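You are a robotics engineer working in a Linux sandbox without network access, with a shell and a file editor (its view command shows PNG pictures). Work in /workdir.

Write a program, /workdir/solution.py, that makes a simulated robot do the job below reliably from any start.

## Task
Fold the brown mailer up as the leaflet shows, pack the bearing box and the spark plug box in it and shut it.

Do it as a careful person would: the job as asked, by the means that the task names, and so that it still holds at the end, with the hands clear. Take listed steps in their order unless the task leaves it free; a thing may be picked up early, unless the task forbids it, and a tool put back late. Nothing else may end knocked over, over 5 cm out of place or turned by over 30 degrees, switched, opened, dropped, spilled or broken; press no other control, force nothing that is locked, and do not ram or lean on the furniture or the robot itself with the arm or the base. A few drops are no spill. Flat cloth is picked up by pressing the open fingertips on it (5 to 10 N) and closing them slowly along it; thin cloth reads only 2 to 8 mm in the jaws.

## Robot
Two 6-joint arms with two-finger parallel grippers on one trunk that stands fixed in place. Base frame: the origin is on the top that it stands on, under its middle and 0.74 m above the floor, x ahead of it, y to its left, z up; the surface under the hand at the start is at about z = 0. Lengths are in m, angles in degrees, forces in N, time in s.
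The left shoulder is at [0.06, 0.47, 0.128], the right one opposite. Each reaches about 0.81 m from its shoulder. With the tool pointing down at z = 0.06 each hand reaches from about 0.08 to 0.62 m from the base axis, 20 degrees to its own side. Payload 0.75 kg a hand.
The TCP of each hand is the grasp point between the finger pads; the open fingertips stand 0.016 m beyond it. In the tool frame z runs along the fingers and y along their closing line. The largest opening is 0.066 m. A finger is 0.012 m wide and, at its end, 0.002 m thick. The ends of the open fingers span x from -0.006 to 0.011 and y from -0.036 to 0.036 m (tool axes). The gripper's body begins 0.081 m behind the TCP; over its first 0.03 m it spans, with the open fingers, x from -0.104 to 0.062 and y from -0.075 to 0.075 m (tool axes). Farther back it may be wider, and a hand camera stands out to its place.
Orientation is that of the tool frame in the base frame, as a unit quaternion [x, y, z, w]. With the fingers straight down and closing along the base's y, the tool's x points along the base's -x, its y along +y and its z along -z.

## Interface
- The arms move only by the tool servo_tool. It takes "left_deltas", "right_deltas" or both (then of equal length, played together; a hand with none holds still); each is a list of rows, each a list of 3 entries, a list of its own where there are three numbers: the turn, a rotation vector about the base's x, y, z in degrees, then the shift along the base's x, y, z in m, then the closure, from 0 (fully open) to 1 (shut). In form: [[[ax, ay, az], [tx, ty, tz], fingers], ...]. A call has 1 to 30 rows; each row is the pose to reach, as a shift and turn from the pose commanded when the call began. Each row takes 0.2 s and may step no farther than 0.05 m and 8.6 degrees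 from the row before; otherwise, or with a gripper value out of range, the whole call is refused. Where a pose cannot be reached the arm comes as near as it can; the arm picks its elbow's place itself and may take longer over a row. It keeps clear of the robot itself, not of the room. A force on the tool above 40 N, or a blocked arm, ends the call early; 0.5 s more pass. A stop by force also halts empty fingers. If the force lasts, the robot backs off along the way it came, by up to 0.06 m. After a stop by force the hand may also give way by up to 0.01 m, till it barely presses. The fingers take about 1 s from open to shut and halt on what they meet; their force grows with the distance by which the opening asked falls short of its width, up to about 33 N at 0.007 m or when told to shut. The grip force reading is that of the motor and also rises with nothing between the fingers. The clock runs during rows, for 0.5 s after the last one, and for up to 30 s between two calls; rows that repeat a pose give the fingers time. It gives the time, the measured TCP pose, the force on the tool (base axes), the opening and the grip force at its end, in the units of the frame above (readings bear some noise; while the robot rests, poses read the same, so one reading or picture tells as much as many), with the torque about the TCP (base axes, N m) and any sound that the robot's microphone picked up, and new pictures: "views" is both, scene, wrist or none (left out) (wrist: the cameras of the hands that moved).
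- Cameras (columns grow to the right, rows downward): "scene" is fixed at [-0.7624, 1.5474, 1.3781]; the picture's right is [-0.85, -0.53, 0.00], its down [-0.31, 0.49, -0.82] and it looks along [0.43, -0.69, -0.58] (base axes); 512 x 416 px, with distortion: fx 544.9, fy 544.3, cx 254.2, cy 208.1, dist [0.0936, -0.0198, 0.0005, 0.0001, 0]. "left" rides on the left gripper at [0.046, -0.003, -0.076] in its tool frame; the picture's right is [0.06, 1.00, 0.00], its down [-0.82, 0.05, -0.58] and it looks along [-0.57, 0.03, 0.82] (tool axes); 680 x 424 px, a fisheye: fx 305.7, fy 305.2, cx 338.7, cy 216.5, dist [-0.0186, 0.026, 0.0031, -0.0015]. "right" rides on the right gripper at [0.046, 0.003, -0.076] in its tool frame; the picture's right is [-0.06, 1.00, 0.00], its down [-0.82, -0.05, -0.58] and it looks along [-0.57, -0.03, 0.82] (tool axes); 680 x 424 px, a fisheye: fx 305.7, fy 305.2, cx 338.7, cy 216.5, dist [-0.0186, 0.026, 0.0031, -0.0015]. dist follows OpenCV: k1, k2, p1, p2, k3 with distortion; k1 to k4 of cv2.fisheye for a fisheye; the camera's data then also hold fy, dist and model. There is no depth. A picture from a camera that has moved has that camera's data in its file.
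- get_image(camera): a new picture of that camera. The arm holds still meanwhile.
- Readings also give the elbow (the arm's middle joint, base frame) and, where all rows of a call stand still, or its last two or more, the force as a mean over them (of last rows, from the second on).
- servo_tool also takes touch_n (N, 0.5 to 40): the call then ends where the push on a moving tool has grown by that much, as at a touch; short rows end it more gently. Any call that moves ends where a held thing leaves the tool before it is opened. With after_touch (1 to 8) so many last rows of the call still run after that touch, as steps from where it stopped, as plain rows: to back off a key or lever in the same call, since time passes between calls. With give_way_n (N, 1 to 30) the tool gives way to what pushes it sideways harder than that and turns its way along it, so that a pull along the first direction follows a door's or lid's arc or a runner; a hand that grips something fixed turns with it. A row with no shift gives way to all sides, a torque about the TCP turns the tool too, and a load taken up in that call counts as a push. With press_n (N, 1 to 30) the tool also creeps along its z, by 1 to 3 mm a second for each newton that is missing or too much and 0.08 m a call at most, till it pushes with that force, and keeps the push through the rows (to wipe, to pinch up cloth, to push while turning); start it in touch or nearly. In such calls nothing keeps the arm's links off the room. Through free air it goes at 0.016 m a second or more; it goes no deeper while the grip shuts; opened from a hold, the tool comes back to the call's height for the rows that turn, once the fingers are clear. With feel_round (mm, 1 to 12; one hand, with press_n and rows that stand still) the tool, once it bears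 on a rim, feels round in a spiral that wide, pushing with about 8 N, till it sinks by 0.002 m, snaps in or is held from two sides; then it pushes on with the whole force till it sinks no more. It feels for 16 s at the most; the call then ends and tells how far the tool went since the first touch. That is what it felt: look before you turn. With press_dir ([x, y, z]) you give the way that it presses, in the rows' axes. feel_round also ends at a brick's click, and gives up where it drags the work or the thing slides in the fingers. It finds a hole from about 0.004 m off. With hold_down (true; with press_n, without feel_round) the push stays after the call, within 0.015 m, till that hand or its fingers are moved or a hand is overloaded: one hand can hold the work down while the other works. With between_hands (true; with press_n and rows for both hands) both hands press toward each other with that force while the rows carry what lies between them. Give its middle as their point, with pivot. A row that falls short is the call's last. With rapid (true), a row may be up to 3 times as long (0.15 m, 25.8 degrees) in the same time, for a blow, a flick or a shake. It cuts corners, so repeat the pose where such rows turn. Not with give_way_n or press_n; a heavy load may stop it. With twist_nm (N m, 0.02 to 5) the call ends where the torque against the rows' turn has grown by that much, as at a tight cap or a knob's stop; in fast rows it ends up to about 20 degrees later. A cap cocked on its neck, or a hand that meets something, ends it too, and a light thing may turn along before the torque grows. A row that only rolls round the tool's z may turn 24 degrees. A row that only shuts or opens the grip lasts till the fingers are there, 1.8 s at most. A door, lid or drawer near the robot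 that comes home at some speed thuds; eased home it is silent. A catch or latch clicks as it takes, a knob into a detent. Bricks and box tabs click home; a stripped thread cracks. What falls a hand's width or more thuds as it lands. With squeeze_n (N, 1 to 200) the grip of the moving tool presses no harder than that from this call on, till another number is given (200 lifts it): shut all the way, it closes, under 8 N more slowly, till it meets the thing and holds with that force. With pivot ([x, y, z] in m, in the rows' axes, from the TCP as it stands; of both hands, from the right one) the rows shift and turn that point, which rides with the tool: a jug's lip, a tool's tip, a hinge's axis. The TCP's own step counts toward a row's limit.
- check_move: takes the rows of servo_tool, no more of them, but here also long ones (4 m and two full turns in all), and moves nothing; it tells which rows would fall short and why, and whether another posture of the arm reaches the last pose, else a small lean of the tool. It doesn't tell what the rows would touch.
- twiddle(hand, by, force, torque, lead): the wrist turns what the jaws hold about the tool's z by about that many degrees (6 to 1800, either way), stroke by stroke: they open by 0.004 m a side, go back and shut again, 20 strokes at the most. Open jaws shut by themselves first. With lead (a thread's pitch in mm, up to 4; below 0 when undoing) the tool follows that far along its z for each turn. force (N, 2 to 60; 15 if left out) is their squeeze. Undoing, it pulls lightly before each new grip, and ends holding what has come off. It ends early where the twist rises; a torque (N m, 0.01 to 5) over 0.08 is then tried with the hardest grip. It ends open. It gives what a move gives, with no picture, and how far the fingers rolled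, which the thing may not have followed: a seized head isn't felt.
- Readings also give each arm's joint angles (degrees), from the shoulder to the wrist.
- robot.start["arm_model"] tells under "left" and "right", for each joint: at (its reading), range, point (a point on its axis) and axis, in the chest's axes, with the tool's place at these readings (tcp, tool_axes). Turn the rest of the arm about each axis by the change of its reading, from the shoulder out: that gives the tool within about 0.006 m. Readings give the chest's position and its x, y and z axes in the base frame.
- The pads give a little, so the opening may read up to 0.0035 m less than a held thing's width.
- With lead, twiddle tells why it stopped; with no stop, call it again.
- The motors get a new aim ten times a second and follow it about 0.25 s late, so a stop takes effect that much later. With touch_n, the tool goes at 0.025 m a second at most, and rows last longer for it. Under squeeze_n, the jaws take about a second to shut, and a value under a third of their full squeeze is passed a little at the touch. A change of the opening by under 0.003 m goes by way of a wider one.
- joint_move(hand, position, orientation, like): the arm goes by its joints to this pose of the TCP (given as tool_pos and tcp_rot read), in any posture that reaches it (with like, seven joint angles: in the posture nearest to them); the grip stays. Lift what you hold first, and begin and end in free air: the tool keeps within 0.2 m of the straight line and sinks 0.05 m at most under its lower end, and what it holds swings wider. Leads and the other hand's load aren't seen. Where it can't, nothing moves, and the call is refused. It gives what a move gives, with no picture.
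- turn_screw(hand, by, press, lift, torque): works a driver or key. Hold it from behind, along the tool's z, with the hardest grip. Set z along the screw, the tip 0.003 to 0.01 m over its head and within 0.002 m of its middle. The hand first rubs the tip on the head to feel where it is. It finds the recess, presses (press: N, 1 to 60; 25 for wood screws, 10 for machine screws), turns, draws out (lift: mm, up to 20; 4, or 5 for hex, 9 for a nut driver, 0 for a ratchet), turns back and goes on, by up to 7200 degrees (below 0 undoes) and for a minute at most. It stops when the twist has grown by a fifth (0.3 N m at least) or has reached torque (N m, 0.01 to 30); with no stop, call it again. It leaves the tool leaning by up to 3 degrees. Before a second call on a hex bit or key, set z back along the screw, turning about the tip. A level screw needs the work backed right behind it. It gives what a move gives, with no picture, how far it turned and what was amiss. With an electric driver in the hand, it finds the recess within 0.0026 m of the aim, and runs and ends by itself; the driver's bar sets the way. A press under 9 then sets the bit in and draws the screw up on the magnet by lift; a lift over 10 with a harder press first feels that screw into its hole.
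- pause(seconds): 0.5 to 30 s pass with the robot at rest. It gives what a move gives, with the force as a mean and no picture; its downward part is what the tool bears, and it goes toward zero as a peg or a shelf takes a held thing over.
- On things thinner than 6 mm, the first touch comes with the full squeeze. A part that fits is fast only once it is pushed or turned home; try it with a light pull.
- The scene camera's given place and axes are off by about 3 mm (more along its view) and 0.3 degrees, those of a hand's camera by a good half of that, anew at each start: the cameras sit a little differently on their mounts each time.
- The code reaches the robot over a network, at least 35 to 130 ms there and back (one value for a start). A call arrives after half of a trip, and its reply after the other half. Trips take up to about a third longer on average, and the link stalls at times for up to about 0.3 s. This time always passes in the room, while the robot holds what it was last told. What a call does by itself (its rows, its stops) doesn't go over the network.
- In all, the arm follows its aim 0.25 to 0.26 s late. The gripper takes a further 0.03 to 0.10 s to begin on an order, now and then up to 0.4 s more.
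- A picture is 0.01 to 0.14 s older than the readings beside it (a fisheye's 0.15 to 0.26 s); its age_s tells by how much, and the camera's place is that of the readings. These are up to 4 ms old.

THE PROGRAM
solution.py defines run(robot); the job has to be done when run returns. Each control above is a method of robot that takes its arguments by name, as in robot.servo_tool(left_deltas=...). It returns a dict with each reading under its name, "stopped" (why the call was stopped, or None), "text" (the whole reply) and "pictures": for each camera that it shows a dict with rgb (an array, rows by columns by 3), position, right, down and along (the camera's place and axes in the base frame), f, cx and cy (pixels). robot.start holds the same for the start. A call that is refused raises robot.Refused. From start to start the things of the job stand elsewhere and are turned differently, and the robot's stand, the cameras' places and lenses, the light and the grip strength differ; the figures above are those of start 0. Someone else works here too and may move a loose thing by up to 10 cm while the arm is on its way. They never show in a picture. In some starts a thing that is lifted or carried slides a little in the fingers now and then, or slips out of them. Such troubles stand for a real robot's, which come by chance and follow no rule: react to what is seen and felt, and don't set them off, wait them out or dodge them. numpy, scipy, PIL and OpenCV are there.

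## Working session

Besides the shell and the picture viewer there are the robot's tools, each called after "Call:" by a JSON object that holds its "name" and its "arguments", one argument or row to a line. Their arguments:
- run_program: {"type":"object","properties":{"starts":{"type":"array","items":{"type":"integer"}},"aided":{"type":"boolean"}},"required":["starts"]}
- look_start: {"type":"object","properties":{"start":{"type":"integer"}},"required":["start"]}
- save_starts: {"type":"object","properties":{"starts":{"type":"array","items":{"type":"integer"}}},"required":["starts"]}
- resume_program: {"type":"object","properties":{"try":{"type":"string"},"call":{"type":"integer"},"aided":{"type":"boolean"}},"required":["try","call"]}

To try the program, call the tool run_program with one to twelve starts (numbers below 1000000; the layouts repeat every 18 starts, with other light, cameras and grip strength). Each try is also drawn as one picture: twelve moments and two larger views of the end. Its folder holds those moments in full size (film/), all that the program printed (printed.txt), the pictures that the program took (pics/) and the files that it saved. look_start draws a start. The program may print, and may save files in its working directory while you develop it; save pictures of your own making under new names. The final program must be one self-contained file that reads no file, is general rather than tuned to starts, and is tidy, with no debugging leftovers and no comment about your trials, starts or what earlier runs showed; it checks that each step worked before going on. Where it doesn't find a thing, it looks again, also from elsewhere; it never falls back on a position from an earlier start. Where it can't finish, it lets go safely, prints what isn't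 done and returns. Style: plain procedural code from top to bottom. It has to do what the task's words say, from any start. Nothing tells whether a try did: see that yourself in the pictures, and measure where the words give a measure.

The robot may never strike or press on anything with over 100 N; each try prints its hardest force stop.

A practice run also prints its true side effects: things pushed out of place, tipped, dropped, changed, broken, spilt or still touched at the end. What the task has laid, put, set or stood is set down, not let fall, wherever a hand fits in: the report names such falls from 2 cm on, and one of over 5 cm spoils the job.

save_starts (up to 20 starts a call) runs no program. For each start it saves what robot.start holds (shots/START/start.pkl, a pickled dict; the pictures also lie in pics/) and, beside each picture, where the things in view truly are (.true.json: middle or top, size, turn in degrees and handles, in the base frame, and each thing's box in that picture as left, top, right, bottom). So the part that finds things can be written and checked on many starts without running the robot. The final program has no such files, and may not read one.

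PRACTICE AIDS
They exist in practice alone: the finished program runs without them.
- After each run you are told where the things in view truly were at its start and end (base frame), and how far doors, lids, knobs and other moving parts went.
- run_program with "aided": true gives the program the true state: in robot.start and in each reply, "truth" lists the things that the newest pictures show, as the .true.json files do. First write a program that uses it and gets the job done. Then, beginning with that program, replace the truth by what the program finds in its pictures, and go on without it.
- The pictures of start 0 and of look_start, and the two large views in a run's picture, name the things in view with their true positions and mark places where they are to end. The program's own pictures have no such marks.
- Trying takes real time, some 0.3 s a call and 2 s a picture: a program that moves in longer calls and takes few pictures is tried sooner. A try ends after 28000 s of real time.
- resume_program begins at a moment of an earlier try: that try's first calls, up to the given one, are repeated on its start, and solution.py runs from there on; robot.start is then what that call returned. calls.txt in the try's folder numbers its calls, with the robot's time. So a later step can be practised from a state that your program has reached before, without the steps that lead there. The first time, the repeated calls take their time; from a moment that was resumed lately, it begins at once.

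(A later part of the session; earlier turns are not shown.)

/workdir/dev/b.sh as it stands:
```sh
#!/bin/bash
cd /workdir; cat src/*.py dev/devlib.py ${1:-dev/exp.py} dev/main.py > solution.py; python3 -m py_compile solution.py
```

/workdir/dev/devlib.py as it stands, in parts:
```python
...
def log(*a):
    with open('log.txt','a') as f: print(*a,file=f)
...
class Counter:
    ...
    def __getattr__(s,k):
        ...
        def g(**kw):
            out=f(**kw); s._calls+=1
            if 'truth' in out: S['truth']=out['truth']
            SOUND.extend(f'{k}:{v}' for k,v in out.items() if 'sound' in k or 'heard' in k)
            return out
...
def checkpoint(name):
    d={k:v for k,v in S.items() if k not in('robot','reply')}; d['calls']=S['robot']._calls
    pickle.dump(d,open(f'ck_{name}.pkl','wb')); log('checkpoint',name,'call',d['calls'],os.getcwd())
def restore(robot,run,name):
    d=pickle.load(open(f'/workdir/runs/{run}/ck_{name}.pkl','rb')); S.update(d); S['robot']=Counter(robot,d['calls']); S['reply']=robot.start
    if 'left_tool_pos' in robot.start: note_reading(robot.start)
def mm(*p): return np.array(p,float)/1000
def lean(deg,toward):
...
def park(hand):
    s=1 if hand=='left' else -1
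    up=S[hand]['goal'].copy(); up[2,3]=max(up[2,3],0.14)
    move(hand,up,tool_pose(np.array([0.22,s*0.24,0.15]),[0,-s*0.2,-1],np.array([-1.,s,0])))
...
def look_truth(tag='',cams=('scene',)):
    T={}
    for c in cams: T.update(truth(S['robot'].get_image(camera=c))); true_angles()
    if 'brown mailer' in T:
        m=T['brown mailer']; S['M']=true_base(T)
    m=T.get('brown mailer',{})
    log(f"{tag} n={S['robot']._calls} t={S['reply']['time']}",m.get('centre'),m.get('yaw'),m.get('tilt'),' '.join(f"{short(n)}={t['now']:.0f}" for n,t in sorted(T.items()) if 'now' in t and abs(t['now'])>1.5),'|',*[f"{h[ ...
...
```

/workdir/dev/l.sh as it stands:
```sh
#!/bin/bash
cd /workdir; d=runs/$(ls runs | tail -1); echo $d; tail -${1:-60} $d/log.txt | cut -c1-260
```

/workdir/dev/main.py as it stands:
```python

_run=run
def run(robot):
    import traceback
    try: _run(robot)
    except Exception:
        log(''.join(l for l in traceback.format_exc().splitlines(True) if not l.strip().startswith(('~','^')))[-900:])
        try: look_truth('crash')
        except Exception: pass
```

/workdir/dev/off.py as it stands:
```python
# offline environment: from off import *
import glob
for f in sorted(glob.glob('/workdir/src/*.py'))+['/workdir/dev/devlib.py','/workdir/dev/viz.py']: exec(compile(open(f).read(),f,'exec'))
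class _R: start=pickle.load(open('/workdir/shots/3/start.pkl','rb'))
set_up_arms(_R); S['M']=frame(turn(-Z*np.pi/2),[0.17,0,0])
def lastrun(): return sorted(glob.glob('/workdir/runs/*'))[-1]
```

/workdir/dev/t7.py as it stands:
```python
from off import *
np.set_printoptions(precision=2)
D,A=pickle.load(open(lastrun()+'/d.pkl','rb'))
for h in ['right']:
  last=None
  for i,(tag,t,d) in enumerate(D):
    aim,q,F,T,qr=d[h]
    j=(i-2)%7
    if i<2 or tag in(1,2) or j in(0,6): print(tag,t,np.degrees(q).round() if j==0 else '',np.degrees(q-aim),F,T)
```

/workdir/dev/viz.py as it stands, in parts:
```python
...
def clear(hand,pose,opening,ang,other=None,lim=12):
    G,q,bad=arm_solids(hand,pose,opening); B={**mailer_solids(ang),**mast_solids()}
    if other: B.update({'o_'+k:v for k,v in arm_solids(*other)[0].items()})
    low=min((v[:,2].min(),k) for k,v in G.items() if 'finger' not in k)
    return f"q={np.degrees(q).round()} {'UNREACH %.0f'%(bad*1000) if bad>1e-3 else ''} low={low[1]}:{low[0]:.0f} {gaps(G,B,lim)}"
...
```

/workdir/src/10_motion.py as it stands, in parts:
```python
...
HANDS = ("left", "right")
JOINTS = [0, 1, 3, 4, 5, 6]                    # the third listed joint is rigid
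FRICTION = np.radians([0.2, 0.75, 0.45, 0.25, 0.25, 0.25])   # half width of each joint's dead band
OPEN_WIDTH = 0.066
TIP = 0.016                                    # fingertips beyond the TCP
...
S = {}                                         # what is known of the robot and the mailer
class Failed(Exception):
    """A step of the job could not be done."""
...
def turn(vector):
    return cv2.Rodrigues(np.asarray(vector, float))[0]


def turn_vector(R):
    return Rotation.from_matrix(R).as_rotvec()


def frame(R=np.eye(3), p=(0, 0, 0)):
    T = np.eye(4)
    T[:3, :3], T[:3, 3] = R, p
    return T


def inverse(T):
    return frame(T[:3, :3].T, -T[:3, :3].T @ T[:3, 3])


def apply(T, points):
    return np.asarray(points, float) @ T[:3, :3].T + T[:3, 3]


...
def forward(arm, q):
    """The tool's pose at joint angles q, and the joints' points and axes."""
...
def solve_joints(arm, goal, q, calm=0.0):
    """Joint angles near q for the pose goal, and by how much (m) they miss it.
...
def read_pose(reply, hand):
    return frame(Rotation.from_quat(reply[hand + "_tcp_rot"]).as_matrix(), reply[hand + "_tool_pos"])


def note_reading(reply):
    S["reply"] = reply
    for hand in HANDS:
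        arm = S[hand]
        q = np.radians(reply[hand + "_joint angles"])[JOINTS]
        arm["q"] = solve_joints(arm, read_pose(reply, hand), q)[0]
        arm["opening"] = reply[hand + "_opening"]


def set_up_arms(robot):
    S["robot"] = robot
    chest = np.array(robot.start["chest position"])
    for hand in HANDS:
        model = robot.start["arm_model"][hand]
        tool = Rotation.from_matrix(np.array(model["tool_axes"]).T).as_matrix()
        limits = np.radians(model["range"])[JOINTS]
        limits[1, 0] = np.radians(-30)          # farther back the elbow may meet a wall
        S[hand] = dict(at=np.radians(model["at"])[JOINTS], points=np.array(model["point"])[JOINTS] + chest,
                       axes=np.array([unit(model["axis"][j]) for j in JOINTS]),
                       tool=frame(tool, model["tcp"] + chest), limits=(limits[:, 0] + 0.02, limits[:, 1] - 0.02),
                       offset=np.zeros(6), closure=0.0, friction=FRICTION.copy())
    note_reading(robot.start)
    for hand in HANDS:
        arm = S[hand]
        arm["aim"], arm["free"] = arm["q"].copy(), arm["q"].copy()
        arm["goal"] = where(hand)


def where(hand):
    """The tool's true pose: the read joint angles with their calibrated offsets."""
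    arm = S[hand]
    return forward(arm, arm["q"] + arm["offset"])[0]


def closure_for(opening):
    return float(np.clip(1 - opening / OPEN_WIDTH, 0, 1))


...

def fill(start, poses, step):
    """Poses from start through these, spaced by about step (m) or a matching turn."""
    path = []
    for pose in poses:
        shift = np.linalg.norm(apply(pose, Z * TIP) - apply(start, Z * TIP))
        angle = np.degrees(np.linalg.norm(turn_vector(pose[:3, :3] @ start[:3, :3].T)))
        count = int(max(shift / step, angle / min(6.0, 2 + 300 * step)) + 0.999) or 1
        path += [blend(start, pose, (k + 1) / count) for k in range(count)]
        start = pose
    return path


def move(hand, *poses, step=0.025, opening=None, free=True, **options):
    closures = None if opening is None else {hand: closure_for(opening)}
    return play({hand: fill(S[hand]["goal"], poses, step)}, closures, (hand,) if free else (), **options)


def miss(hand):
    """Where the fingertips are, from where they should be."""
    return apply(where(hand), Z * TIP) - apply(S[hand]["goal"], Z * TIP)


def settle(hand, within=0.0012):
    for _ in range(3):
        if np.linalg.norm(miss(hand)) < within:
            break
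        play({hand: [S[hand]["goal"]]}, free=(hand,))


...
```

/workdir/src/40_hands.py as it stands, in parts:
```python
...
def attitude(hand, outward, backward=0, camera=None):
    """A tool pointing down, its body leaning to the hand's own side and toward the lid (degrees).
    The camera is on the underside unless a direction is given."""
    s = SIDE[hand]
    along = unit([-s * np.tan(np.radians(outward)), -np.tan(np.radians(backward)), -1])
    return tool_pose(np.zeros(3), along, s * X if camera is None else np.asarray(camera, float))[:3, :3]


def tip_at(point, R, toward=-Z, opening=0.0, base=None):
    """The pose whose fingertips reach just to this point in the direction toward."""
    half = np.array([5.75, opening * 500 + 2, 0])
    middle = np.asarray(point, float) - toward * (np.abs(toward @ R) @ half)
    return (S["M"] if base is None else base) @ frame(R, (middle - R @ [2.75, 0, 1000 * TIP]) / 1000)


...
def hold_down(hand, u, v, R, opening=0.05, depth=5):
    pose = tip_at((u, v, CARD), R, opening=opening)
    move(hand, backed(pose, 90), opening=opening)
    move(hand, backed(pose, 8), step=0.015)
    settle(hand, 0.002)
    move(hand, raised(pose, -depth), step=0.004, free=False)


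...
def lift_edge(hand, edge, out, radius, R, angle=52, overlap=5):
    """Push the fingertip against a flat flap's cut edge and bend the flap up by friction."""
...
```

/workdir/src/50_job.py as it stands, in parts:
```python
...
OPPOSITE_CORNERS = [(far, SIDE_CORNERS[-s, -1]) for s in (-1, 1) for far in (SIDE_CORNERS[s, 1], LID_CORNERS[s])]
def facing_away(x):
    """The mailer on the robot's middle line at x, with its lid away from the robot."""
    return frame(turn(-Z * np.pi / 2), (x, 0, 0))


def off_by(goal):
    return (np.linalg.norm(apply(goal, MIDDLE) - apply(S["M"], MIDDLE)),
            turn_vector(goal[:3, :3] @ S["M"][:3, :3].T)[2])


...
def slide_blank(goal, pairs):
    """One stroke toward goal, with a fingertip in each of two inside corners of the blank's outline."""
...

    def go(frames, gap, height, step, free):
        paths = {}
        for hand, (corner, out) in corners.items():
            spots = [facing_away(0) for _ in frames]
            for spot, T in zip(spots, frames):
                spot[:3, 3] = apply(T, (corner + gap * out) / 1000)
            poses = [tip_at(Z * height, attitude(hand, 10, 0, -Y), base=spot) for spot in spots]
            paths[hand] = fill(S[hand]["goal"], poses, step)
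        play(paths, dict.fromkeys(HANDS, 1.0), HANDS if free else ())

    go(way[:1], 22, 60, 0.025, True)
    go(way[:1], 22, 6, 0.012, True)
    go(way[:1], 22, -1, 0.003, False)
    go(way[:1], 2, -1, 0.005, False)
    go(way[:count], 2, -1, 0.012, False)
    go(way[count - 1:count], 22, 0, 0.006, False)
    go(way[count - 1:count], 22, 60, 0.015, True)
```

Call:
{"name": "run_program", "arguments": {
  "starts": [7],
  "aided": true
}}

```text
start 7: the program ran to its end; ended at 421 s after 78 calls; force stops 0; side effects: none; picture: runs/017_start7/film.png
truly, at the start (base frame, m): brown mailer middle [0.175, 0.055, 0.002], turned 107.0 degrees; bearing box middle [0.296, 0.347, 0.009], turned -43.0 degrees; brown mailer inside top [0.171, 0.053, 0.003], turned 107.0 degrees; spark plug box middle [0.167, -0.367, 0.011], turned 121.0 degrees; brown mailer left front ear middle [0.291, -0.03, 0.002], turned to -0.0 degrees (shut 90.0, open 0.0); brown mailer left wall top middle [0.222, -0.098, 0.002], turned to 0.0 degrees (shut 90.0, open 0.0); brown mailer left inner wall middle [0.232, -0.131, 0.002], turned to 0.0 degrees (shut 90.0, open 0.0); brown mailer left outer wall middle [0.211, -0.065, 0.002], turned to -0.0 degrees (shut 90.0, open 0.0); brown mailer right front ear middle [0.224, 0.19, 0.002], turned to -0.0 degrees (shut 90.0, open 0.0); brown mailer front wall middle [0.259, 0.08, 0.002], turned to 0.0 degrees (shut 90.0, open 0.0); brown mailer left back ear middle [0.126, -0.081, 0.002], turned to 0.0 degrees (shut 90.0, open 0.0); brown mailer right wall top middle [0.128, 0.207, 0.002], turned to 0.0 degrees (shut 90.0, open 0.0); brown mailer right outer wall middle [0.138, 0.174, 0.002], turned to -0.0 degrees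 (shut 90.0, open 0.0); brown mailer right inner wall middle [0.118, 0.24, 0.002], turned to 0.0 degrees (shut 90.0, open 0.0); brown mailer back wall middle [0.09, 0.029, 0.002], turned to -0.0 degrees (shut 90.0, open 0.0); brown mailer left lid wing middle [0.038, -0.097, 0.002], turned to 0.0 degrees (shut 90.0, open 0.0)
truly, at the end (base frame, m): brown mailer middle [0.175, 0.055, 0.002], turned 107.0 degrees; bearing box middle [0.296, 0.347, 0.009], turned -43.0 degrees; brown mailer inside top [0.171, 0.053, 0.003], turned 107.0 degrees; spark plug box middle [0.167, -0.367, 0.011], turned 121.0 degrees; brown mailer right wall top middle [0.128, 0.207, 0.002], turned to 0.0 degrees (shut 90.0, open 0.0); brown mailer right outer wall middle [0.138, 0.174, 0.002], turned to -0.0 degrees (shut 90.0, open 0.0); brown mailer right inner wall middle [0.118, 0.24, 0.002], turned to 0.0 degrees (shut 90.0, open 0.0); brown mailer right front ear middle [0.224, 0.19, 0.002], turned to -0.0 degrees (shut 90.0, open 0.0); brown mailer left inner wall middle [0.232, -0.131, 0.002], turned to 0.0 degrees (shut 90.0, open 0.0); brown mailer right back ear middle [0.058, 0.139, 0.002], turned to 0.0 degrees (shut 90.0, open 0.0); brown mailer left wall top middle [0.222, -0.098, 0.002], turned to 0.0 degrees (shut 90.0, open 0.0); brown mailer left back ear middle [0.126, -0.081, 0.002], turned to 0.0 degrees (shut 90.0, open 0.0); brown mailer left outer wall middle [0.211, -0.065, 0.002], turned to -0.0 degrees (shut 90.0, open 0.0); brown mailer left lid wing middle [0.038, -0.097, 0.002], turned to 0.0 degrees (shut 90.0, open 0.0); brown mailer front wall middle [0.259, 0.08, 0.002], turned to 0.0 degrees (shut 90.0, open 0.0); brown mailer back wall middle [0.09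, 0.029, 0.002], turned to -0.0 degrees (shut 90.0, open 0.0)
truly, parts that move: brown mailer left front ear turns from 90 (shut) to 0 (open) degrees: -0 at the start, -0 to -0 on the way, -0 at the end; brown mailer left wall top turns from 90 (shut) to 0 (open) degrees: 0 at the start, 0 to 0 on the way, 0 at the end; brown mailer left inner wall turns from 90 (shut) to 0 (open) degrees: 0 at the start, 0 to 0 on the way, 0 at the end; brown mailer left outer wall turns from 90 (shut) to 0 (open) degrees: -0 at the start, -0 to -0 on the way, -0 at the end; brown mailer right front ear turns from 90 (shut) to 0 (open) degrees: -0 at the start, -0 to -0 on the way, -0 at the end; brown mailer front wall turns from 90 (shut) to 0 (open) degrees: 0 at the start, 0 to 0 on the way, 0 at the end; brown mailer left back ear turns from 90 (shut) to 0 (open) degrees: 0 at the start, 0 to 0 on the way, 0 at the end; brown mailer right wall top turns from 90 (shut) to 0 (open) degrees: 0 at the start, 0 to 0 on the way, 0 at the end
```

```bash
cd /workdir/dev && python3 t7.py
```

```text
start 0.0  [0. 0. 0. 0. 0. 0.] [1.3, 0.8, 1.1] [-0.03, 0.03, 0.05]
start10 10.6  [ 0.09  0.09 -0.17 -0.16  0.1   0.06] [0.9, -0.8, 0.2] [0.01, 0.06, 0.04]
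0 14.8 [ 64. -24. 129.  12.  59. -31.] [-1.85  0.53 -1.31  2.08  2.24 -2.35] [6.2, 10.7, 4.1] [-0.36, 0.08, 0.1]
0 49.7  [-1.44  0.04 -0.83  1.88  1.85 -2.06] [1.2, 3.8, -1.3] [-0.01, 0.05, 0.0]
1 51.5 [ 64. -20. 139.  14.  44. -34.] [-1.26 -1.58 -1.02  1.66  2.63 -1.92] [1.4, -1.1, 8.3] [-0.36, 0.15, 0.07]
1 52.5  [-1.23 -1.61 -0.94  1.67  2.56 -1.91] [2.0, 0.6, 8.0] [-0.34, 0.13, 0.1]
1 54.1  [-1.29 -1.57 -0.86  1.88  2.54 -1.95] [0.9, 0.7, 6.0] [-0.33, 0.15, 0.08]
1 56.6  [-1.3  -1.58 -0.74  1.91  2.43 -2.  ] [0.3, -1.2, 5.0] [-0.28, 0.11, 0.07]
1 61.2  [-1.33 -1.48 -0.74  2.01  2.58 -2.17] [-0.4, -2.6, 3.5] [-0.18, 0.08, 0.05]
1 69.8  [-1.25 -1.44 -0.62  1.86  2.43 -2.02] [0.6, -2.4, 3.4] [-0.13, 0.05, 0.06]
1 86.3  [-1.21 -1.32 -0.57  1.92  2.36 -2.04] [-1.2, -1.5, 1.6] [-0.04, 0.04, 0.01]
2 87.7 [ 64. -22. 134.  12.  52. -32.] [-1.12  0.35 -0.24  1.8   1.67 -1.82] [1.8, 2.0, -9.9] [0.33, -0.11, -0.08]
2 88.8  [-1.09  0.37 -0.35  1.77  1.76 -1.76] [1.6, 1.6, -8.8] [0.32, -0.11, -0.08]
2 90.4  [-0.99  0.27 -0.42  1.67  1.78 -1.51] [1.2, 3.9, -8.2] [0.29, -0.12, -0.07]
2 92.9  [-1.1   0.19 -0.48  1.82  1.82 -1.84] [1.8, 3.8, -6.0] [0.27, -0.1, -0.09]
2 97.5  [-1.16  0.11 -0.63  1.77  1.94 -1.84] [1.7, 4.2, -4.8] [0.16, -0.08, -0.06]
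2 106.1  [-1.13 -0.04 -0.74  1.81  1.94 -1.89] [2.3, 4.2, -4.6] [0.17, -0.02, -0.08]
2 122.6  [-1.03 -0.2  -0.82  1.71  2.04 -1.71] [1.7, 3.1, -1.0] [0.07, -0.07, -0.01]
3 124.6 [ 71.  -6. 126.  12.  42. -26.] [-0.98 -1.32  0.34  2.1   1.75 -2.23] [-3.2, -11.7, -0.9] [-0.36, 0.19, 0.07]
3 159.5  [-0.72 -0.89 -0.28  1.8   1.56 -1.86] [-0.4, -2.1, 0.2] [-0.03, 0.02, 0.0]
4 162.5 [ 41.   4. 123.  53.  39. -87.] [-0.52 -0.89  0.12 -0.44  2.31  0.62] [-10.2, -7.1, -0.5] [-0.06, -0.33, -0.23]
4 197.4  [-0.72 -0.45 -0.45 -0.15  2.61  0.25] [-1.3, -1.4, 1.5] [-0.05, -0.02, -0.02]
5 200.2 [ 42. -20. 145.  37.  41. -73.] [-1.81 -0.07 -1.43 -0.03  3.58 -0.38] [9.8, 8.6, -3.6] [0.16, -0.26, -0.19]
5 235.1  [-1.77 -0.59 -0.93  0.2   3.86 -0.77] [2.1, 2.3, -2.8] [0.05, -0.03, -0.02]
6 238.9 [104.  -4. 131. -48.  32.  45.] [-0.6  -2.06  0.85  2.92 -0.59 -3.43] [3.9, -10.9, -0.3] [0.17, 0.29, 0.18]
6 273.8  [-0.52 -1.67  0.27  2.88 -0.44 -3.49] [1.4, -2.5, 1.3] [-0.02, 0.08, 0.04]
7 276.8 [ 66.   4. 112.   6.  55. -27.] [-0.44 -1.09  0.28  1.23  1.33 -1.  ] [-6.5, -12.4, -3.5] [0.3, -0.21, 0.01]
7 311.7  [-0.7  -0.79 -0.19  1.56  1.56 -1.32] [-1.2, -2.4, 0.1] [0.04, -0.08, -0.02]
8 312.7 [ 66.   5. 112.   6.  56. -27.] [-0.66 -0.44  0.16  1.55  1.21 -1.26] [-1.7, -5.3, -3.6] [0.33, -0.18, -0.02]
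8 347.6  [-0.69 -0.45 -0.14  1.49  1.41 -1.23] [-1.1, 0.6, -0.7] [0.02, -0.02, -0.06]
9 348.6 [ 66.   5. 111.   6.  55. -27.] [-0.66 -1.02 -0.78  1.4   1.89 -1.06] [1.0, 1.2, 6.7] [-0.38, 0.13, 0.03]
9 383.5  [-0.6  -0.73 -0.26  1.5   1.55 -1.17] [-0.6, -1.7, 1.8] [-0.02, -0.01, -0.03]
10 386.1 [ 64. -24. 129.  12.  59. -31.] [-1.26  0.68 -1.47  1.88  2.06 -2.03] [3.6, 12.0, 1.6] [0.26, -0.24, -0.06]
10 421.0  [-1.3   0.08 -1.11  1.83  2.29 -1.84] [0.6, 3.0, -1.4] [0.0, -0.03, -0.05]
```

```bash
cd /workdir/dev && cat > t7.py <<'EOF'
from off import *
from scipy.optimize import least_squares
np.set_printoptions(precision=2)
D,A=pickle.load(open('/workdir/runs/017_start7/d.pkl','rb')); C=pickle.load(open('/workdir/runs/006_start7/ck_cal.pkl','rb'))
for h in HANDS:
  arm=A[h]; print(h,np.degrees(C[h]['offset']))
  rows=[d[h] for i,(tag,t,d) in enumerate(D) if i>=2 and (i-2)%7==6]
  q0=D[0][2][h][1]; T0=forward(arm,q0)[0]
  def res(off):
    o=[]; B=forward(arm,q0+off)[0]
    for aim,q,F,T,qr in rows:
      Ta=forward(arm,aim)[0]; G=frame(Ta[:3,:3]@T0[:3,:3].T@B[:3,:3],B[:3,3]+Ta[:3,3]-T0[:3,3])
      o.append(np.degrees(q+off-solve_joints(arm,G,q+off)[0]))
    return np.array(o)
  print(res(C[h]['offset'])); print('rms',res(C[h]['offset']).std(0),'raw',res(np.zeros(6)).std(0))
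  print('q-qr',np.degrees([r[1]-r[4] for r in rows]).std(0),np.degrees([r[1]-r[4] for r in rows]).mean(0))
EOF
python3 t7.py
```

```text
left [-0.08 -0.8   1.53  1.8  -2.81 -3.94]
[[ 1.04 -2.37  1.67 -1.13 -1.54  2.94]
 [ 0.81 -3.37  2.12 -2.01 -1.64  3.94]
 [ 1.02 -2.52  1.99 -1.59 -1.83  3.18]
 [ 0.61 -3.03  2.6  -1.82 -1.94  3.34]
 [-0.18 -3.07  3.23 -0.03 -4.13  1.85]
 [-0.44 -3.57  2.56 -1.1  -2.56  2.81]
 [ 1.29 -2.44  2.43  0.41  0.33  1.47]
 [ 0.32 -2.53  2.97 -0.38 -2.82  1.58]
 [ 0.25 -2.17  2.91 -0.24 -2.79  1.45]
 [ 0.61 -2.56  2.84 -0.79 -2.62  2.08]
 [ 0.99 -2.68  2.13 -1.15 -1.89  2.7 ]]
rms [0.52 0.42 0.46 0.73 1.05 0.81] raw [0.22 0.37 0.25 0.39 0.61 0.53]
q-qr [0.04 0.06 0.04 0.08 0.05 0.12] [-0.02  0.   -0.05 -0.03  0.04  0.02]
right [ 1.88  1.58 -1.43 -5.73  0.46 -1.81]
[[ -0.01   3.88  -6.15  -2.23   9.57  -2.21]
 [  0.22   1.7   -5.73  -2.7   10.81  -2.01]
 [  0.4    3.35  -6.08  -2.54  10.02  -1.87]
 [  0.51   1.85  -5.57  -1.02  10.21  -3.55]
 [  1.54   0.97  -5.49 -18.94   8.15  14.24]
 [  1.     1.43  -6.01 -15.01  10.87  10.08]
 [  0.13  -1.12  -4.43  13.88   0.68 -19.54]
 [  0.93   2.5   -5.76  -2.21   9.97  -1.67]
 [  0.93   2.87  -5.72  -2.3    9.81  -1.54]
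 [  1.03   2.52  -5.81  -2.28   9.99  -1.53]
 [  0.13   3.92  -6.43  -2.28  10.    -1.98]]
rms [0.47 1.39 0.49 7.91 2.75 8.04] raw [0.39 0.51 0.39 0.79 0.99 0.89]
q-qr [0.05 0.04 0.05 0.06 0.09 0.1 ] [-0.07  0.02 -0.04  0.01  0.04 -0.05]
```

```bash
cd /workdir/dev && cat > t8.py <<'EOF'
from off import *
from scipy.optimize import least_squares
np.set_printoptions(precision=1)
D,A=pickle.load(open('/workdir/runs/017_start7/d.pkl','rb')); C=pickle.load(open('/workdir/runs/006_start7/ck_cal.pkl','rb'))
for h in HANDS:
  arm=A[h]; rows=[d[h] for i,(tag,t,d) in enumerate(D) if i==1 or (i>=2 and (i-2)%7==6)]
  for aim,q,F,T,qr in rows:
    Ta=forward(arm,aim)[0]; Tq=forward(arm,q)[0]; print(Ta[:3,3]*1000,np.degrees(q).round(),np.degrees(q-aim),(Tq[:3,3]-Ta[:3,3])*1000,np.degrees(turn_vector(Tq[:3,:3]@Ta[:3,:3].T)))
  q0=rows[0][1]; T0=forward(arm,q0)[0]
  def res(off):
    o=[]; B=forward(arm,q0+off)[0]
    for aim,q,F,T,qr in rows[1:]:
      Ta=forward(arm,aim)[0]; G=frame(Ta[:3,:3]@T0[:3,:3].T@B[:3,:3],B[:3,3]+Ta[:3,3]-T0[:3,3])
      o.append(np.degrees(q+off-solve_joints(arm,G,q+off)[0]))
    return np.array(o).ravel()
  so=least_squares(res,np.zeros(6),diff_step=None,x_scale=0.01,jac='3-point'); print('fit',np.degrees(so.x),so.fun.reshape(-1,6).std(0).round(2).tolist(),np.degrees(C[h]['offset']))
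EOF
python3 t8.py
```

```text
[377.1 272.3 207.9] [32.  3. 90. -0. 88. 32.] [-0.1  0.  -0.   0.1  0.1  0.1] [-0.1  0.2 -0. ] [0.  0.1 0.1]
[150.  202.9 157.9] [ 65. -25. 130.  11.  58. -29.] [-0.5  0.1 -0.4  1.   1.1 -0.7] [-1.4  0.8  1.3] [ 0.3  1.  -0.1]
[150.  202.9  87.9] [ 65. -19. 139.  13.  42. -34.] [-0.7 -0.7 -0.2  1.1  1.3 -1.2] [-0.7  1.7  3.7] [-0.1  0.7 -0.1]
[150.  202.9 127.9] [ 65. -22. 134.  11.  51. -31.] [-0.5  0.1 -0.2  0.9  0.9 -1. ] [-0.9  1.3  0.3] [ 0.3  0.8 -0.3]
[150.  122.9  87.9] [ 71.  -5. 126.  11.  41. -26.] [-0.6 -0.7  0.2  1.4  0.9 -1.6] [-0.5  3.1  3. ] [-0.   0.8 -0.3]
[300.  128.1  87.8] [ 41.   4. 123.  53.  38. -88.] [-0.5 -0.2  0.  -0.   1.3  0.1] [-1.5  2.4  1.4] [-0.1  0.9 -0.2]
[200.  235.6  78.1] [ 43. -20. 147.  37.  39. -74.] [-1.2 -0.2 -0.1  0.8  1.8 -1.2] [-1.2  2.7  1.3] [-0.2  1.2 -0.2]
[44.9 86.5 87.7] [104.  -3. 131. -50.  32.  46.] [-0.5 -1.2  0.6  1.3 -0.6 -2. ] [1.3 2.8 2.9] [-0.   0.3 -0.7]
[200.  110.1  87.2] [ 66.   5. 112.   6.  54. -27.] [-0.6 -0.3  0.2  1.4  0.3 -1.3] [-0.6  1.9  0.9] [-0.2  1.  -0.1]
[199.9 110.   91.2] [ 66.   5. 112.   6.  55. -27.] [-0.7  0.1  0.2  1.5  0.4 -1.4] [-0.5  2.  -1.2] [ 0.   1.2 -0.1]
[199.8 110.   83.2] [ 66.   5. 112.   6.  54. -27.] [-0.3 -0.3  0.1  1.   0.6 -0.9] [-1.4  1.6  1.6] [-0.1  0.8 -0.1]
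[150.  202.9 157.9] [ 65. -25. 130.  11.  57. -29.] [-0.5 -0.2  0.1  1.   0.7 -0.9] [-1.5  2.   0.3] [ 0.1  0.8 -0.2]
fit [-0.  -0.8 -0.6  0.   0.3 66.9] [0.2, 0.23, 0.14, 0.24, 0.15, 0.31] [-0.1 -0.8  1.5  1.8 -2.8 -3.9]
[344.9 -77.8 205.9] [54. 27. 55. -0. 98. 54.] [ 0.1  0.1 -0.2 -0.2  0.1  0.1] [-0.   0.3  0.1] [-0.1 -0.1  0. ]
[ 150.  -202.9  157.9] [ 64. -25. 129.  12.  59. -30.] [-1.4  0.  -0.8  1.9  1.9 -2.1] [ 0.3 -1.5  4. ] [-0.1  1.5  0.3]
[ 149.9 -202.9   87.9] [ 64. -20. 139.  14.  43. -34.] [-1.2 -1.3 -0.6  1.9  2.4 -2. ] [-0.9 -2.2  8.2] [0.5 1.2 0.2]
[ 150.  -202.9  127.9] [ 65. -23. 134.  12.  52. -32.] [-1.  -0.2 -0.8  1.7  2.  -1.7] [-1.  -1.3  4.7] [-0.1  1.4  0.3]
[ 150.  -122.9   87.9] [ 71.  -5. 125.  11.  42. -26.] [-0.7 -0.9 -0.3  1.8  1.6 -1.9] [-1.  -2.   6.1] [0.2 1.1 0.4]
[ 300.  -128.1   87.8] [ 41.   4. 122.  53.  39. -88.] [-0.7 -0.4 -0.5 -0.2  2.6  0.3] [-2.6 -1.7  5.4] [0.4 1.4 0.9]
[ 200.  -235.6   78.1] [ 42. -21. 146.  37.  41. -74.] [-1.8 -0.6 -0.9  0.2  3.9 -0.8] [-1.3 -3.3  6.1] [0.1 1.8 0.6]
[ 44.9 -86.5  87.7] [104.  -4. 131. -48.  32.  45.] [-0.5 -1.7  0.3  2.9 -0.4 -3.5] [-0.4 -2.7  6.3] [0.1 0.9 0.8]
[ 200.  -110.1   87.2] [ 66.   5. 112.   6.  55. -27.] [-0.7 -0.8 -0.2  1.6  1.6 -1.3] [-1.4 -3.   5.9] [0.1 1.3 0. ]
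[ 199.9 -110.    91.2] [ 66.   5. 111.   6.  56. -27.] [-0.7 -0.4 -0.1  1.5  1.4 -1.2] [-1.3 -3.2  3.4] [-0.2  1.4 -0. ]
[ 199.8 -110.    83.2] [ 66.   5. 112.   6.  55. -27.] [-0.6 -0.7 -0.3  1.5  1.6 -1.2] [-1.6 -2.5  5.8] [0.1 1.3 0. ]
[ 150.  -202.9  157.9] [ 64. -25. 129.  12.  59. -30.] [-1.3  0.1 -1.1  1.8  2.3 -1.8] [-0.4 -1.4  5.1] [-0.3  1.6  0.4]
fit [-0.3 -1.3 -0.1 -0.2  0.2 88.2] [0.15, 0.25, 0.1, 0.1, 0.2, 0.2] [ 1.9  1.6 -1.4 -5.7  0.5 -1.8]
```

```bash
cd /workdir/dev && cat > t8.py <<'EOF'
from off import *
np.set_printoptions(precision=2)
D,A=pickle.load(open('/workdir/runs/017_start7/d.pkl','rb'))
for h in HANDS:
  arm=A[h]; rows=[d[h] for i,(tag,t,d) in enumerate(D) if i>=2]
  for mode in ('tcp+T','wrist','wrist+T','tcp'):
    tau=[];e=[]
    for aim,q,F,T,qr in rows:
      Tq,pts,ax=forward(arm,q); p=Tq[:3,3] if 'tcp' in mode else pts[4]
      tau.append(np.cross(ax,p-pts)@F+('+T' in mode)*(ax@T)); e.append(np.degrees(q-aim))
    tau=np.array(tau).reshape(11,7,6); e=np.array(e).reshape(11,7,6); dt=tau-tau.mean(1,keepdims=True); de=e-e.mean(1,keepdims=True)
    c=(dt*de).sum((0,1))/((dt*dt).sum((0,1))+1e-9); print(h,mode,'c',c,'res',(de-c*dt).std((0,1)),'of',de.std((0,1)))
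    if mode=='wrist+T': print('tau0',np.abs(tau[:,0]).max(0),np.median(np.abs(tau[:,0]),0)); print('decay',np.median(tau[:,:,1]/tau[:,:1,1],0),np.median(tau[:,:,2]/tau[:,:1,2],0)); B=(e-c*tau).mean(1); print(B[[1,2,7,8,9,0,10]])
EOF
python3 t8.py
```

```text
left tcp+T c [ 0.11  0.    0.13 -0.24  0.01 -0.28] res [0.05 0.11 0.06 0.08 0.08 0.11] of [0.06 0.11 0.15 0.09 0.08 0.11]
left wrist c [   0.19    0.27    0.22 -393.5     0.    -31.31] res [0.05 0.06 0.06 0.09 0.08 0.11] of [0.06 0.11 0.15 0.09 0.08 0.11]
left wrist+T c [ 0.21  0.3   0.23  0.28  0.54 -0.28] res [0.05 0.05 0.06 0.09 0.06 0.11] of [0.06 0.11 0.15 0.09 0.08 0.11]
tau0 [0.5  2.12 2.18 0.14 0.37 0.09] [0.37 1.3  1.5  0.09 0.32 0.04]
decay [1.   0.93 0.91 0.82 0.7  0.57 0.42] [1.   0.93 0.74 0.57 0.32 0.12 0.04]
[[-0.7  -0.55 -0.21  1.14  1.26 -1.3 ]
 [-0.55 -0.05 -0.17  1.05  0.89 -1.12]
 [-0.59 -0.17  0.19  1.32  0.37 -1.29]
 [-0.66 -0.01  0.23  1.38  0.34 -1.34]
 [-0.4  -0.17  0.07  1.09  0.59 -1.02]
 [-0.46 -0.08 -0.36  1.04  1.   -0.71]
 [-0.54 -0.37  0.1   0.98  0.71 -1.09]]
left tcp c [ 0.1   0.01  0.12 -0.26 -0.02  0.25] res [0.05 0.11 0.06 0.08 0.08 0.11] of [0.06 0.11 0.15 0.09 0.08 0.11]
right tcp+T c [ 0.13 -0.01  0.13  0.02 -0.03  0.47] res [0.07 0.14 0.06 0.09 0.1  0.11] of [0.08 0.14 0.18 0.09 0.1  0.11]
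right wrist c [  0.18   0.3    0.23 -99.38   0.   247.59] res [0.07 0.07 0.06 0.09 0.1  0.11] of [0.08 0.14 0.18 0.09 0.1  0.11]
right wrist+T c [ 0.18  0.34  0.24 -0.1   0.7   0.48] res [0.07 0.07 0.06 0.09 0.06 0.11] of [0.08 0.14 0.18 0.09 0.1  0.11]
tau0 [0.37 2.32 2.47 0.11 0.41 0.06] [0.22 1.58 1.77 0.07 0.37 0.03]
decay [1.   0.98 0.91 0.92 0.75 0.51 0.42] [1.   0.94 0.81 0.5  0.33 0.2  0.05]
[[-1.24 -1.19 -0.54  1.84  2.32 -1.99]
 [-1.07 -0.46 -0.79  1.77  2.03 -1.78]
 [-0.61 -0.63 -0.22  1.38  1.6  -1.14]
 [-0.68 -0.42 -0.18  1.5   1.5  -1.24]
 [-0.6  -0.49 -0.29  1.41  1.59 -1.1 ]
 [-1.51 -0.15 -0.91  1.89  1.91 -2.08]
 [-1.32 -0.09 -1.08  1.86  2.32 -1.95]]
right tcp c [   0.12    0.01    0.13    0.02   -0.06 -139.35] res [0.07 0.14 0.06 0.09 0.1  0.11] of [0.08 0.14 0.18 0.09 0.1  0.11]
```

```bash
cd /workdir && python3 - <<'EOF'
s=open('src/10_motion.py').read()
a=s.index('def note_reading'); b=s.index('def set_up_arms')
s=s[:a]+'''def note_reading(reply):
    """Keep each arm's joint angles, and the aim that they lag behind, which the force reading tells."""
    S["reply"] = reply
    for hand in HANDS:
        arm = S[hand]
        q = np.radians(reply[hand + "_joint angles"])[JOINTS]
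        arm["q"] = q = (q + solve_joints(arm, read_pose(reply, hand), q)[0]) / 2
        _, points, axes = forward(arm, q)
        torques = np.cross(axes, points[4] - points) @ reply[hand + "_contact_force"]
        torques[3:] = axes[3:] @ reply[hand + "_wrist_torque"]
        arm["aim"] = q - SOFTNESS * torques
        arm["opening"] = reply[hand + "_opening"]


'''+s[b:]
s=s.replace('''        arm = S[hand]
        arm["aim"], arm["free"] = arm["q"].copy(), arm["q"].copy()
        arm["goal"] = where(hand)
''','''        start_afresh(hand)
''').replace(", friction=FRICTION.copy())",")")
s=s.replace("FRICTION = np.radians([0.2, 0.75, 0.45, 0.25, 0.25, 0.25])   # half width of each joint's dead band","FRICTION = np.radians([0.1, 0.7, 0.52, 0.2, 0.26, 0.2])      # half width of each joint's dead band\nSOFTNESS = np.radians([0.2, 0.33, 0.23, 0.65, 0.65, 0.65])    # how far each joint gives for 1 N m")
a=s.index('def closure_for'); b=s.index('def fill(')
s=s[:a]+'''def start_afresh(hand):
    S[hand]["goal"], S[hand]["wanted"] = where(hand), S[hand]["q"].copy()


def closure_for(opening):
    return float(np.clip(1 - opening / OPEN_WIDTH, 0, 1))


def plan_rows(hand, poses):
    """The joint angles for these poses, and aims that get there in spite of the joints' dead bands."""
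    arm = S[hand]
    q, lead, aims = arm["wanted"], np.zeros(6), []
    for pose in poses:
        wanted, miss = solve_joints(arm, pose, q + arm["offset"], calm=0.015)
        if miss > 0.004:
            raise Failed(f"the {hand} hand cannot reach {pose[:3, 3].round(3)}")
        wanted = wanted - arm["offset"]
        pace = np.clip((wanted - q) / 0.0012, -1, 1)
        lead += np.abs(pace) * (np.sign(pace) * FRICTION - lead)
        q = wanted
        aims.append(q + lead)
    return aims + [q + lead, q]


def play(paths, closures=None, rest=0, chunk=30, **options):
    """Play one pose a row for each hand in paths, in calls of chunk rows."""
    plans = {hand: plan_rows(hand, poses) for hand, poses in paths.items()}
    count = max(len(aims) for aims in plans.values()) + rest
    grips = {hand: np.atleast_1d((closures or {}).get(hand, S[hand]["closure"])) for hand in paths}
    for part in np.array_split(np.arange(count), int(np.ceil(count / chunk))):
        rows = {}
        for hand, aims in plans.items():
            arm = S[hand]
            begin = forward(arm, arm["aim"])[0]
            rows[hand + "_deltas"] = []
            for k in part:
                T = forward(arm, aims[min(k, len(aims) - 1)])[0]
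                arm["closure"] = float(grips[hand][min(k, len(grips[hand]) - 1)])
                rows[hand + "_deltas"].append([np.degrees(turn_vector(T[:3, :3] @ begin[:3, :3].T)).tolist(),
                                               (T[:3, 3] - begin[:3, 3]).tolist(), arm["closure"]])
        reply = S["robot"].servo_tool(**rows, **{"views": "none", **options})
        note_reading(reply)
        short = [key for key in reply if "out of reach" in key]
        if reply["stopped"] or short:
            for hand in paths:
                start_afresh(hand)
            raise Failed(reply["stopped"] or short[0] + ": " + str(reply[short[0]]))
    for hand in paths:
        S[hand]["goal"], S[hand]["wanted"] = paths[hand][-1], plans[hand][-1]


'''+s[b:]
a=s.index('def move('); b=s.index('def miss(')
s=s[:a]+'''def move(hand, *poses, step=0.025, opening=None, **options):
    closures = None if opening is None else {hand: closure_for(opening)}
    play({hand: fill(S[hand]["goal"], poses, step)}, closures, **options)


'''+s[b:]
s=s.replace('''        play({hand: [S[hand]["goal"]]}, free=(hand,))''','''        S[hand]["wanted"] = S[hand]["q"]
        play({hand: [S[hand]["goal"]]})''')
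open('src/10_motion.py','w').write(s)
s=open('src/40_hands.py').read().replace(", free=False","").replace("depth=5","depth=12"); open('src/40_hands.py','w').write(s)
s=open('src/50_job.py').read().replace("step, free):","step):").replace("HANDS if free else ())","chunk=10 if height < 3 else 30)").replace(", True)\n",")\n").replace(", False)\n",")\n").replace(", -1, 0.0",", -2, 0.0"); open('src/50_job.py','w').write(s)
s=open('dev/devlib.py').read()
s=s.replace("    if 'left_tool_pos' in robot.start: note_reading(robot.start)\n","    note_reading(S['robot'].pause(seconds=0.5))\n    for h in HANDS:\n        if 'wanted' not in S[h]: start_afresh(h)\n")
s=s.replace("            if 'truth' in out: S['truth']","            if k=='servo_tool': TRACE.append((s._calls,out))\n            if 'truth' in out: S['truth']")
s+='''TRACE=[]
def trace(n=20,hands=HANDS):
    for c,r in TRACE[-n:]:
        o=[]
        for h in hands:
            T=forward(S[h],np.radians(r[h+'_joint angles'])[JOINTS]+S[h]['offset'])[0]; o+=[1000*apply(inverse(S['M'])@T,[0.00275,0,TIP]),np.round(r[h+'_contact_force']).astype(int)]
        log('  ',c,*o)
'''
open('dev/devlib.py','w').write(s)
EOF
cat > dev/exp.py <<'EOF'
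def run(robot):
    restore(robot,'006_start7','cal'); look_truth('start')
    goal=facing_away(0.15)
    for k in range(5):
        d,a=off_by(goal)
        if d<0.012 and abs(a)<0.07: break
        TRACE.clear()
        try: slide_blank(goal,OPPOSITE_CORNERS)
        finally:
            if k==1: trace()
        look_truth('drag')
    park('left'); park('right'); look_truth('parked'); checkpoint('a')
    hold_down('left',-45,-35,attitude('left',30)); look_truth('held')
    R=attitude('right',45,0,-Y); TRACE.clear()
    lift_edge('right',(136.5,187),X,54,R); trace(20,['right']); look_truth('lifted',('scene','right'))
    checkpoint('b')
EOF
dev/b.sh
```

```text
(no output)
```

Call:
{"name": "resume_program", "arguments": {
  "try": "runs/006_start7",
  "call": 43,
  "aided": true
}}

```text
start 7: the program ran to its end; ended at 81 s after 8 calls; force stops 1, the hardest at 40 N; side effects: none; picture: runs/018_start7/film.png
truly, at the start (base frame, m): brown mailer middle [0.175, 0.055, 0.002], turned 107.0 degrees; bearing box middle [0.296, 0.347, 0.009], turned -43.0 degrees; brown mailer inside top [0.171, 0.053, 0.003], turned 107.0 degrees; spark plug box middle [0.167, -0.367, 0.011], turned 121.0 degrees; brown mailer left front ear middle [0.291, -0.03, 0.002], turned to -0.0 degrees (shut 90.0, open 0.0); brown mailer left wall top middle [0.222, -0.098, 0.002], turned to 0.0 degrees (shut 90.0, open 0.0); brown mailer left inner wall middle [0.232, -0.131, 0.002], turned to 0.0 degrees (shut 90.0, open 0.0); brown mailer left outer wall middle [0.211, -0.065, 0.002], turned to -0.0 degrees (shut 90.0, open 0.0); brown mailer right front ear middle [0.224, 0.19, 0.002], turned to -0.0 degrees (shut 90.0, open 0.0); brown mailer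 front wall middle [0.259, 0.08, 0.002], turned to 0.0 degrees (shut 90.0, open 0.0); brown mailer left back ear middle [0.126, -0.081, 0.002], turned to 0.0 degrees (shut 90.0, open 0.0); brown mailer right wall top middle [0.128, 0.207, 0.002], turned to 0.0 degrees (shut 90.0, open 0.0); brown mailer right outer wall middle [0.138, 0.174, 0.002], turned to -0.0 degrees (shut 90.0, open 0.0); brown mailer right inner wall middle [0.118, 0.24, 0.002], turned to 0.0 degrees (shut 90.0, open 0.0); brown mailer back wall middle [0.09, 0.029, 0.002], turned to -0.0 degrees (shut 90.0, open 0.0); brown mailer left lid wing middle [0.038, -0.097, 0.002], turned to 0.0 degrees (shut 90.0, open 0.0)
truly, at the end (base frame, m): brown mailer middle [0.182, 0.034, 0.002], turned 107.0 degrees; bearing box middle [0.296, 0.347, 0.009], turned -43.0 degrees; brown mailer inside top [0.179, 0.033, 0.003], turned 107.0 degrees; spark plug box middle [0.167, -0.367, 0.011], turned 121.0 degrees; brown mailer right front ear middle [0.23, 0.17, 0.002], turned to 0.0 degrees (shut 90.0, open 0.0); brown mailer left back ear middle [0.134, -0.102, 0.002], turned to 0.1 degrees (shut 90.0, open 0.0); brown mailer left wall top middle [0.23, -0.119, 0.002], turned to 0.5 degrees (shut 90.0, open 0.0); brown mailer left outer wall middle [0.22, -0.085, 0.002], turned to 0.0 degrees (shut 90.0, open 0.0); brown mailer right wall top middle [0.134, 0.186, 0.002], turned to 0.0 degrees (shut 90.0, open 0.0); brown mailer left inner wall middle [0.241, -0.151, 0.002], turned to -0.0 degrees (shut 90.0, open 0.0); brown mailer right outer wall middle [0.145, 0.153, 0.002], turned to 0.0 degrees (shut 90.0, open 0.0); brown mailer right inner wall middle [0.124, 0.219, 0.002], turned to 0.0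 degrees (shut 90.0, open 0.0); brown mailer left lid wing middle [0.047, -0.119, 0.002], turned to 0.0 degrees (shut 90.0, open 0.0); brown mailer left front ear middle [0.3, -0.05, 0.002], turned to 0.0 degrees (shut 90.0, open 0.0); brown mailer front wall middle [0.266, 0.06, 0.002], turned to 0.0 degrees (shut 90.0, open 0.0); brown mailer back wall middle [0.098, 0.007, 0.002], turned to 0.0 degrees (shut 90.0, open 0.0)
truly, parts that move: brown mailer left front ear turns from 90 (shut) to 0 (open) degrees: -0 at the start, -0 to -0 on the way, 0 at the end; brown mailer left wall top turns from 90 (shut) to 0 (open) degrees: 0 at the start, 0 to 0.5 on the way, 0.5 at the end; brown mailer left inner wall turns from 90 (shut) to 0 (open) degrees: 0 at the start, 0 to 0 on the way, -0 at the end; brown mailer left outer wall turns from 90 (shut) to 0 (open) degrees: -0 at the start, -0 to -0 on the way, 0 at the end; brown mailer right front ear turns from 90 (shut) to 0 (open) degrees: -0 at the start, -0 to -0 on the way, 0 at the end; brown mailer front wall turns from 90 (shut) to 0 (open) degrees: 0 at the start, 0 to 0 on the way, 0 at the end; brown mailer left back ear turns from 90 (shut) to 0 (open) degrees: 0 at the start, 0 to 0.1 on the way, 0.1 at the end; brown mailer right wall top turns from 90 (shut) to 0 (open) degrees: 0 at the start, 0 to 0 on the way, 0 at the end
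```

```bash
cd /workdir && dev/l.sh
```

```text
runs/018_start7
start n=45 t=71.0 [0.175, 0.055, 0.002] 107.0 0  | l:[0. 0. 0.] r:[0. 0. 0.]
Traceback (most recent call last):
  File "solution.py", line 508, in run
    try: _run(robot)
  File "solution.py", line 495, in run
    try: slide_blank(goal,OPPOSITE_CORNERS)
  File "solution.py", line 413, in slide_blank
    go(way[:count], 2, -2, 0.012)
  File "solution.py", line 407, in go
    play(paths, dict.fromkeys(HANDS, 1.0), chunk=10 if height < 3 else 30)
  File "solution.py", line 187, in play
    raise Failed(reply["stopped"] or short[0] + ": " + str(reply[short[0]]))
<run_path>.Failed: stopped in row 6 (left hand): the force on the tool passed its limit at 40 N (the readings are from after the stop); the commanded pose is now the measured one

crash n=51 t=80.8 [0.182, 0.034, 0.002] 108.0 0  | l:[0. 0. 0.] r:[0. 0. 0.]
```

```bash
cd /workdir && cat > dev/exp.py <<'EOF'
def drag(pts,shift,deg,depth=6,cam=None,lean_=20):
    M=S['M']; mid=apply(M,np.mean(pts,0)/1000); P_=dict(zip(HANDS,sorted([apply(M,np.array(p)/1000) for p in pts],key=lambda p:-p[1])))
    def pose(h,k,z):
        b=facing_away(0); b[:3,3]=mid+np.array(shift)*k+turn(Z*np.radians(deg)*k)@(P_[h]-mid)
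        return tip_at((0,0,z),attitude(h,lean_,0,cam),base=b)
    def both(ks,z,step,**kw): play({h:fill(S[h]['goal'],[pose(h,k,z) for k in ks],step) for h in HANDS},{h:1.0 for h in HANDS},**kw)
    both([0],50,0.025); both([0],8,0.01); TRACE.clear(); both([0],3-depth,0.003)
    both(np.linspace(0,1,15),3-depth,0.02,chunk=10); log('end',[miss(h)*1000 for h in HANDS],[[np.round(r[h+'_contact_force']).tolist() for h in HANDS] for c,r in TRACE]); both([1],8,0.003); both([1],50,0.02)
    look_truth('drag'); log('   got',(apply(S['M'],np.mean(pts,0)/1000)-mid)*1000,np.degrees(turn_vector(S['M'][:3,:3]@M[:3,:3].T))[2],'of',shift,deg)
def run(robot):
    restore(robot,'006_start7','cal'); look_truth('start')
    W=[(-195,0,0),(195,0,0)]; E=[(-118,85,0),(118,-85,0)]; E2=[(118,85,0),(-118,-85,0)]
    drag(W,(0.02,-0.05,0),0)
    drag(W,(0,0,0),-35)
    drag(W,(0,0,0),35,depth=12)
    drag(E,(0,0,0),35,cam=-Y)
    drag(E,(0,0,0),20,cam=-Y,depth=3)
    drag([(-105,180,0),(118,-85,0)],(0,0,0),35)
EOF
dev/b.sh
```

```text
(no output)
```

Call:
{"name": "resume_program", "arguments": {
  "try": "runs/006_start7",
  "call": 43,
  "aided": true
}}

```text
start 7: the program ran to its end; ended at 77 s after 6 calls; force stops 1, the hardest at 46 N; side effects: mailer right inner is still touched; mailer left inner is still touched; picture: runs/019_start7/film.png
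truly, at the start (base frame, m): brown mailer middle [0.175, 0.055, 0.002], turned 107.0 degrees; bearing box middle [0.296, 0.347, 0.009], turned -43.0 degrees; brown mailer inside top [0.171, 0.053, 0.003], turned 107.0 degrees; spark plug box middle [0.167, -0.367, 0.011], turned 121.0 degrees; brown mailer left front ear middle [0.291, -0.03, 0.002], turned to -0.0 degrees (shut 90.0, open 0.0); brown mailer left wall top middle [0.222, -0.098, 0.002], turned to 0.0 degrees (shut 90.0, open 0.0); brown mailer left inner wall middle [0.232, -0.131, 0.002], turned to 0.0 degrees (shut 90.0, open 0.0); brown mailer left outer wall middle [0.211, -0.065, 0.002], turned to -0.0 degrees (shut 90.0, open 0.0); brown mailer right front ear middle [0.224, 0.19, 0.002], turned to -0.0 degrees (shut 90.0, open 0.0); brown mailer front wall middle [0.259, 0.08, 0.002], turned to 0.0 degrees (shut 90.0, open 0.0); brown mailer left back ear middle [0.126, -0.081, 0.002], turned to 0.0 degrees (shut 90.0, open 0.0); brown mailer right wall top middle [0.128, 0.207, 0.002], turned to 0.0 degrees (shut 90.0, open 0.0); brown mailer right outer wall middle [0.138, 0.174, 0.002], turned to -0.0 degrees (shut 90.0, open 0.0); brown mailer right inner wall middle [0.118, 0.24, 0.002], turned to 0.0 degrees (shut 90.0, open 0.0); brown mailer back wall middle [0.09, 0.029, 0.002], turned to -0.0 degrees (shut 90.0, open 0.0); brown mailer left lid wing middle [0.038, -0.097, 0.002], turned to 0.0 degrees (shut 90.0, open 0.0)
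truly, at the end (base frame, m): brown mailer middle [0.175, 0.055, 0.002], turned 107.0 degrees; bearing box middle [0.296, 0.347, 0.009], turned -43.0 degrees; brown mailer inside top [0.171, 0.054, 0.003], turned 107.0 degrees; spark plug box middle [0.167, -0.367, 0.011], turned 121.0 degrees; brown mailer right inner wall middle [0.118, 0.241, 0.002], turned to 0.3 degrees (shut 90.0, open 0.0); brown mailer left inner wall middle [0.232, -0.13, 0.002], turned to 0.2 degrees (shut 90.0, open 0.0); brown mailer right wall top middle [0.128, 0.208, 0.002], turned to -0.2 degrees (shut 90.0, open 0.0); brown mailer left wall top middle [0.222, -0.098, 0.002], turned to -0.2 degrees (shut 90.0, open 0.0); brown mailer right outer wall middle [0.138, 0.175, 0.002], turned to -0.0 degrees (shut 90.0, open 0.0); brown mailer left outer wall middle [0.211, -0.064, 0.002], turned to 0.0 degrees (shut 90.0, open 0.0); brown mailer right back ear middle [0.058, 0.139, 0.002], turned to 0.0 degrees (shut 90.0, open 0.0); brown mailer left back ear middle [0.126, -0.08, 0.002], turned to 0.0 degrees (shut 90.0, open 0.0); brown mailer right front ear middle [0.224, 0.19, 0.002], turned to -0.0 degrees (shut 90.0, open 0.0); brown mailer left front ear middle [0.291, -0.029, 0.002], turned to 0.0 degrees (shut 90.0, open 0.0); brown mailer right lid wing middle [-0.023, 0.104, 0.002], turned to 0.0 degrees (shut 90.0, open 0.0); brown mailer left lid wing middle [0.039, -0.097, 0.002], turned to 0.0 degrees (shut 90.0, open 0.0)
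truly, parts that move: brown mailer left front ear turns from 90 (shut) to 0 (open) degrees: -0 at the start, -0 to -0 on the way, 0 at the end; brown mailer left wall top turns from 90 (shut) to 0 (open) degrees: 0 at the start, -0.2 to 0 on the way, -0.2 at the end; brown mailer left inner wall turns from 90 (shut) to 0 (open) degrees: 0 at the start, 0 to 0.2 on the way, 0.2 at the end; brown mailer left outer wall turns from 90 (shut) to 0 (open) degrees: -0 at the start, -0 to -0 on the way, 0 at the end; brown mailer right front ear turns from 90 (shut) to 0 (open) degrees: -0 at the start, -0 to -0 on the way, -0 at the end; brown mailer front wall turns from 90 (shut) to 0 (open) degrees: 0 at the start, 0 to 0 on the way, 0 at the end; brown mailer left back ear turns from 90 (shut) to 0 (open) degrees: 0 at the start, 0 to 0 on the way, 0 at the end; brown mailer right wall top turns from 90 (shut) to 0 (open) degrees: 0 at the start, -0.2 to 0 on the way, -0.2 at the end
```

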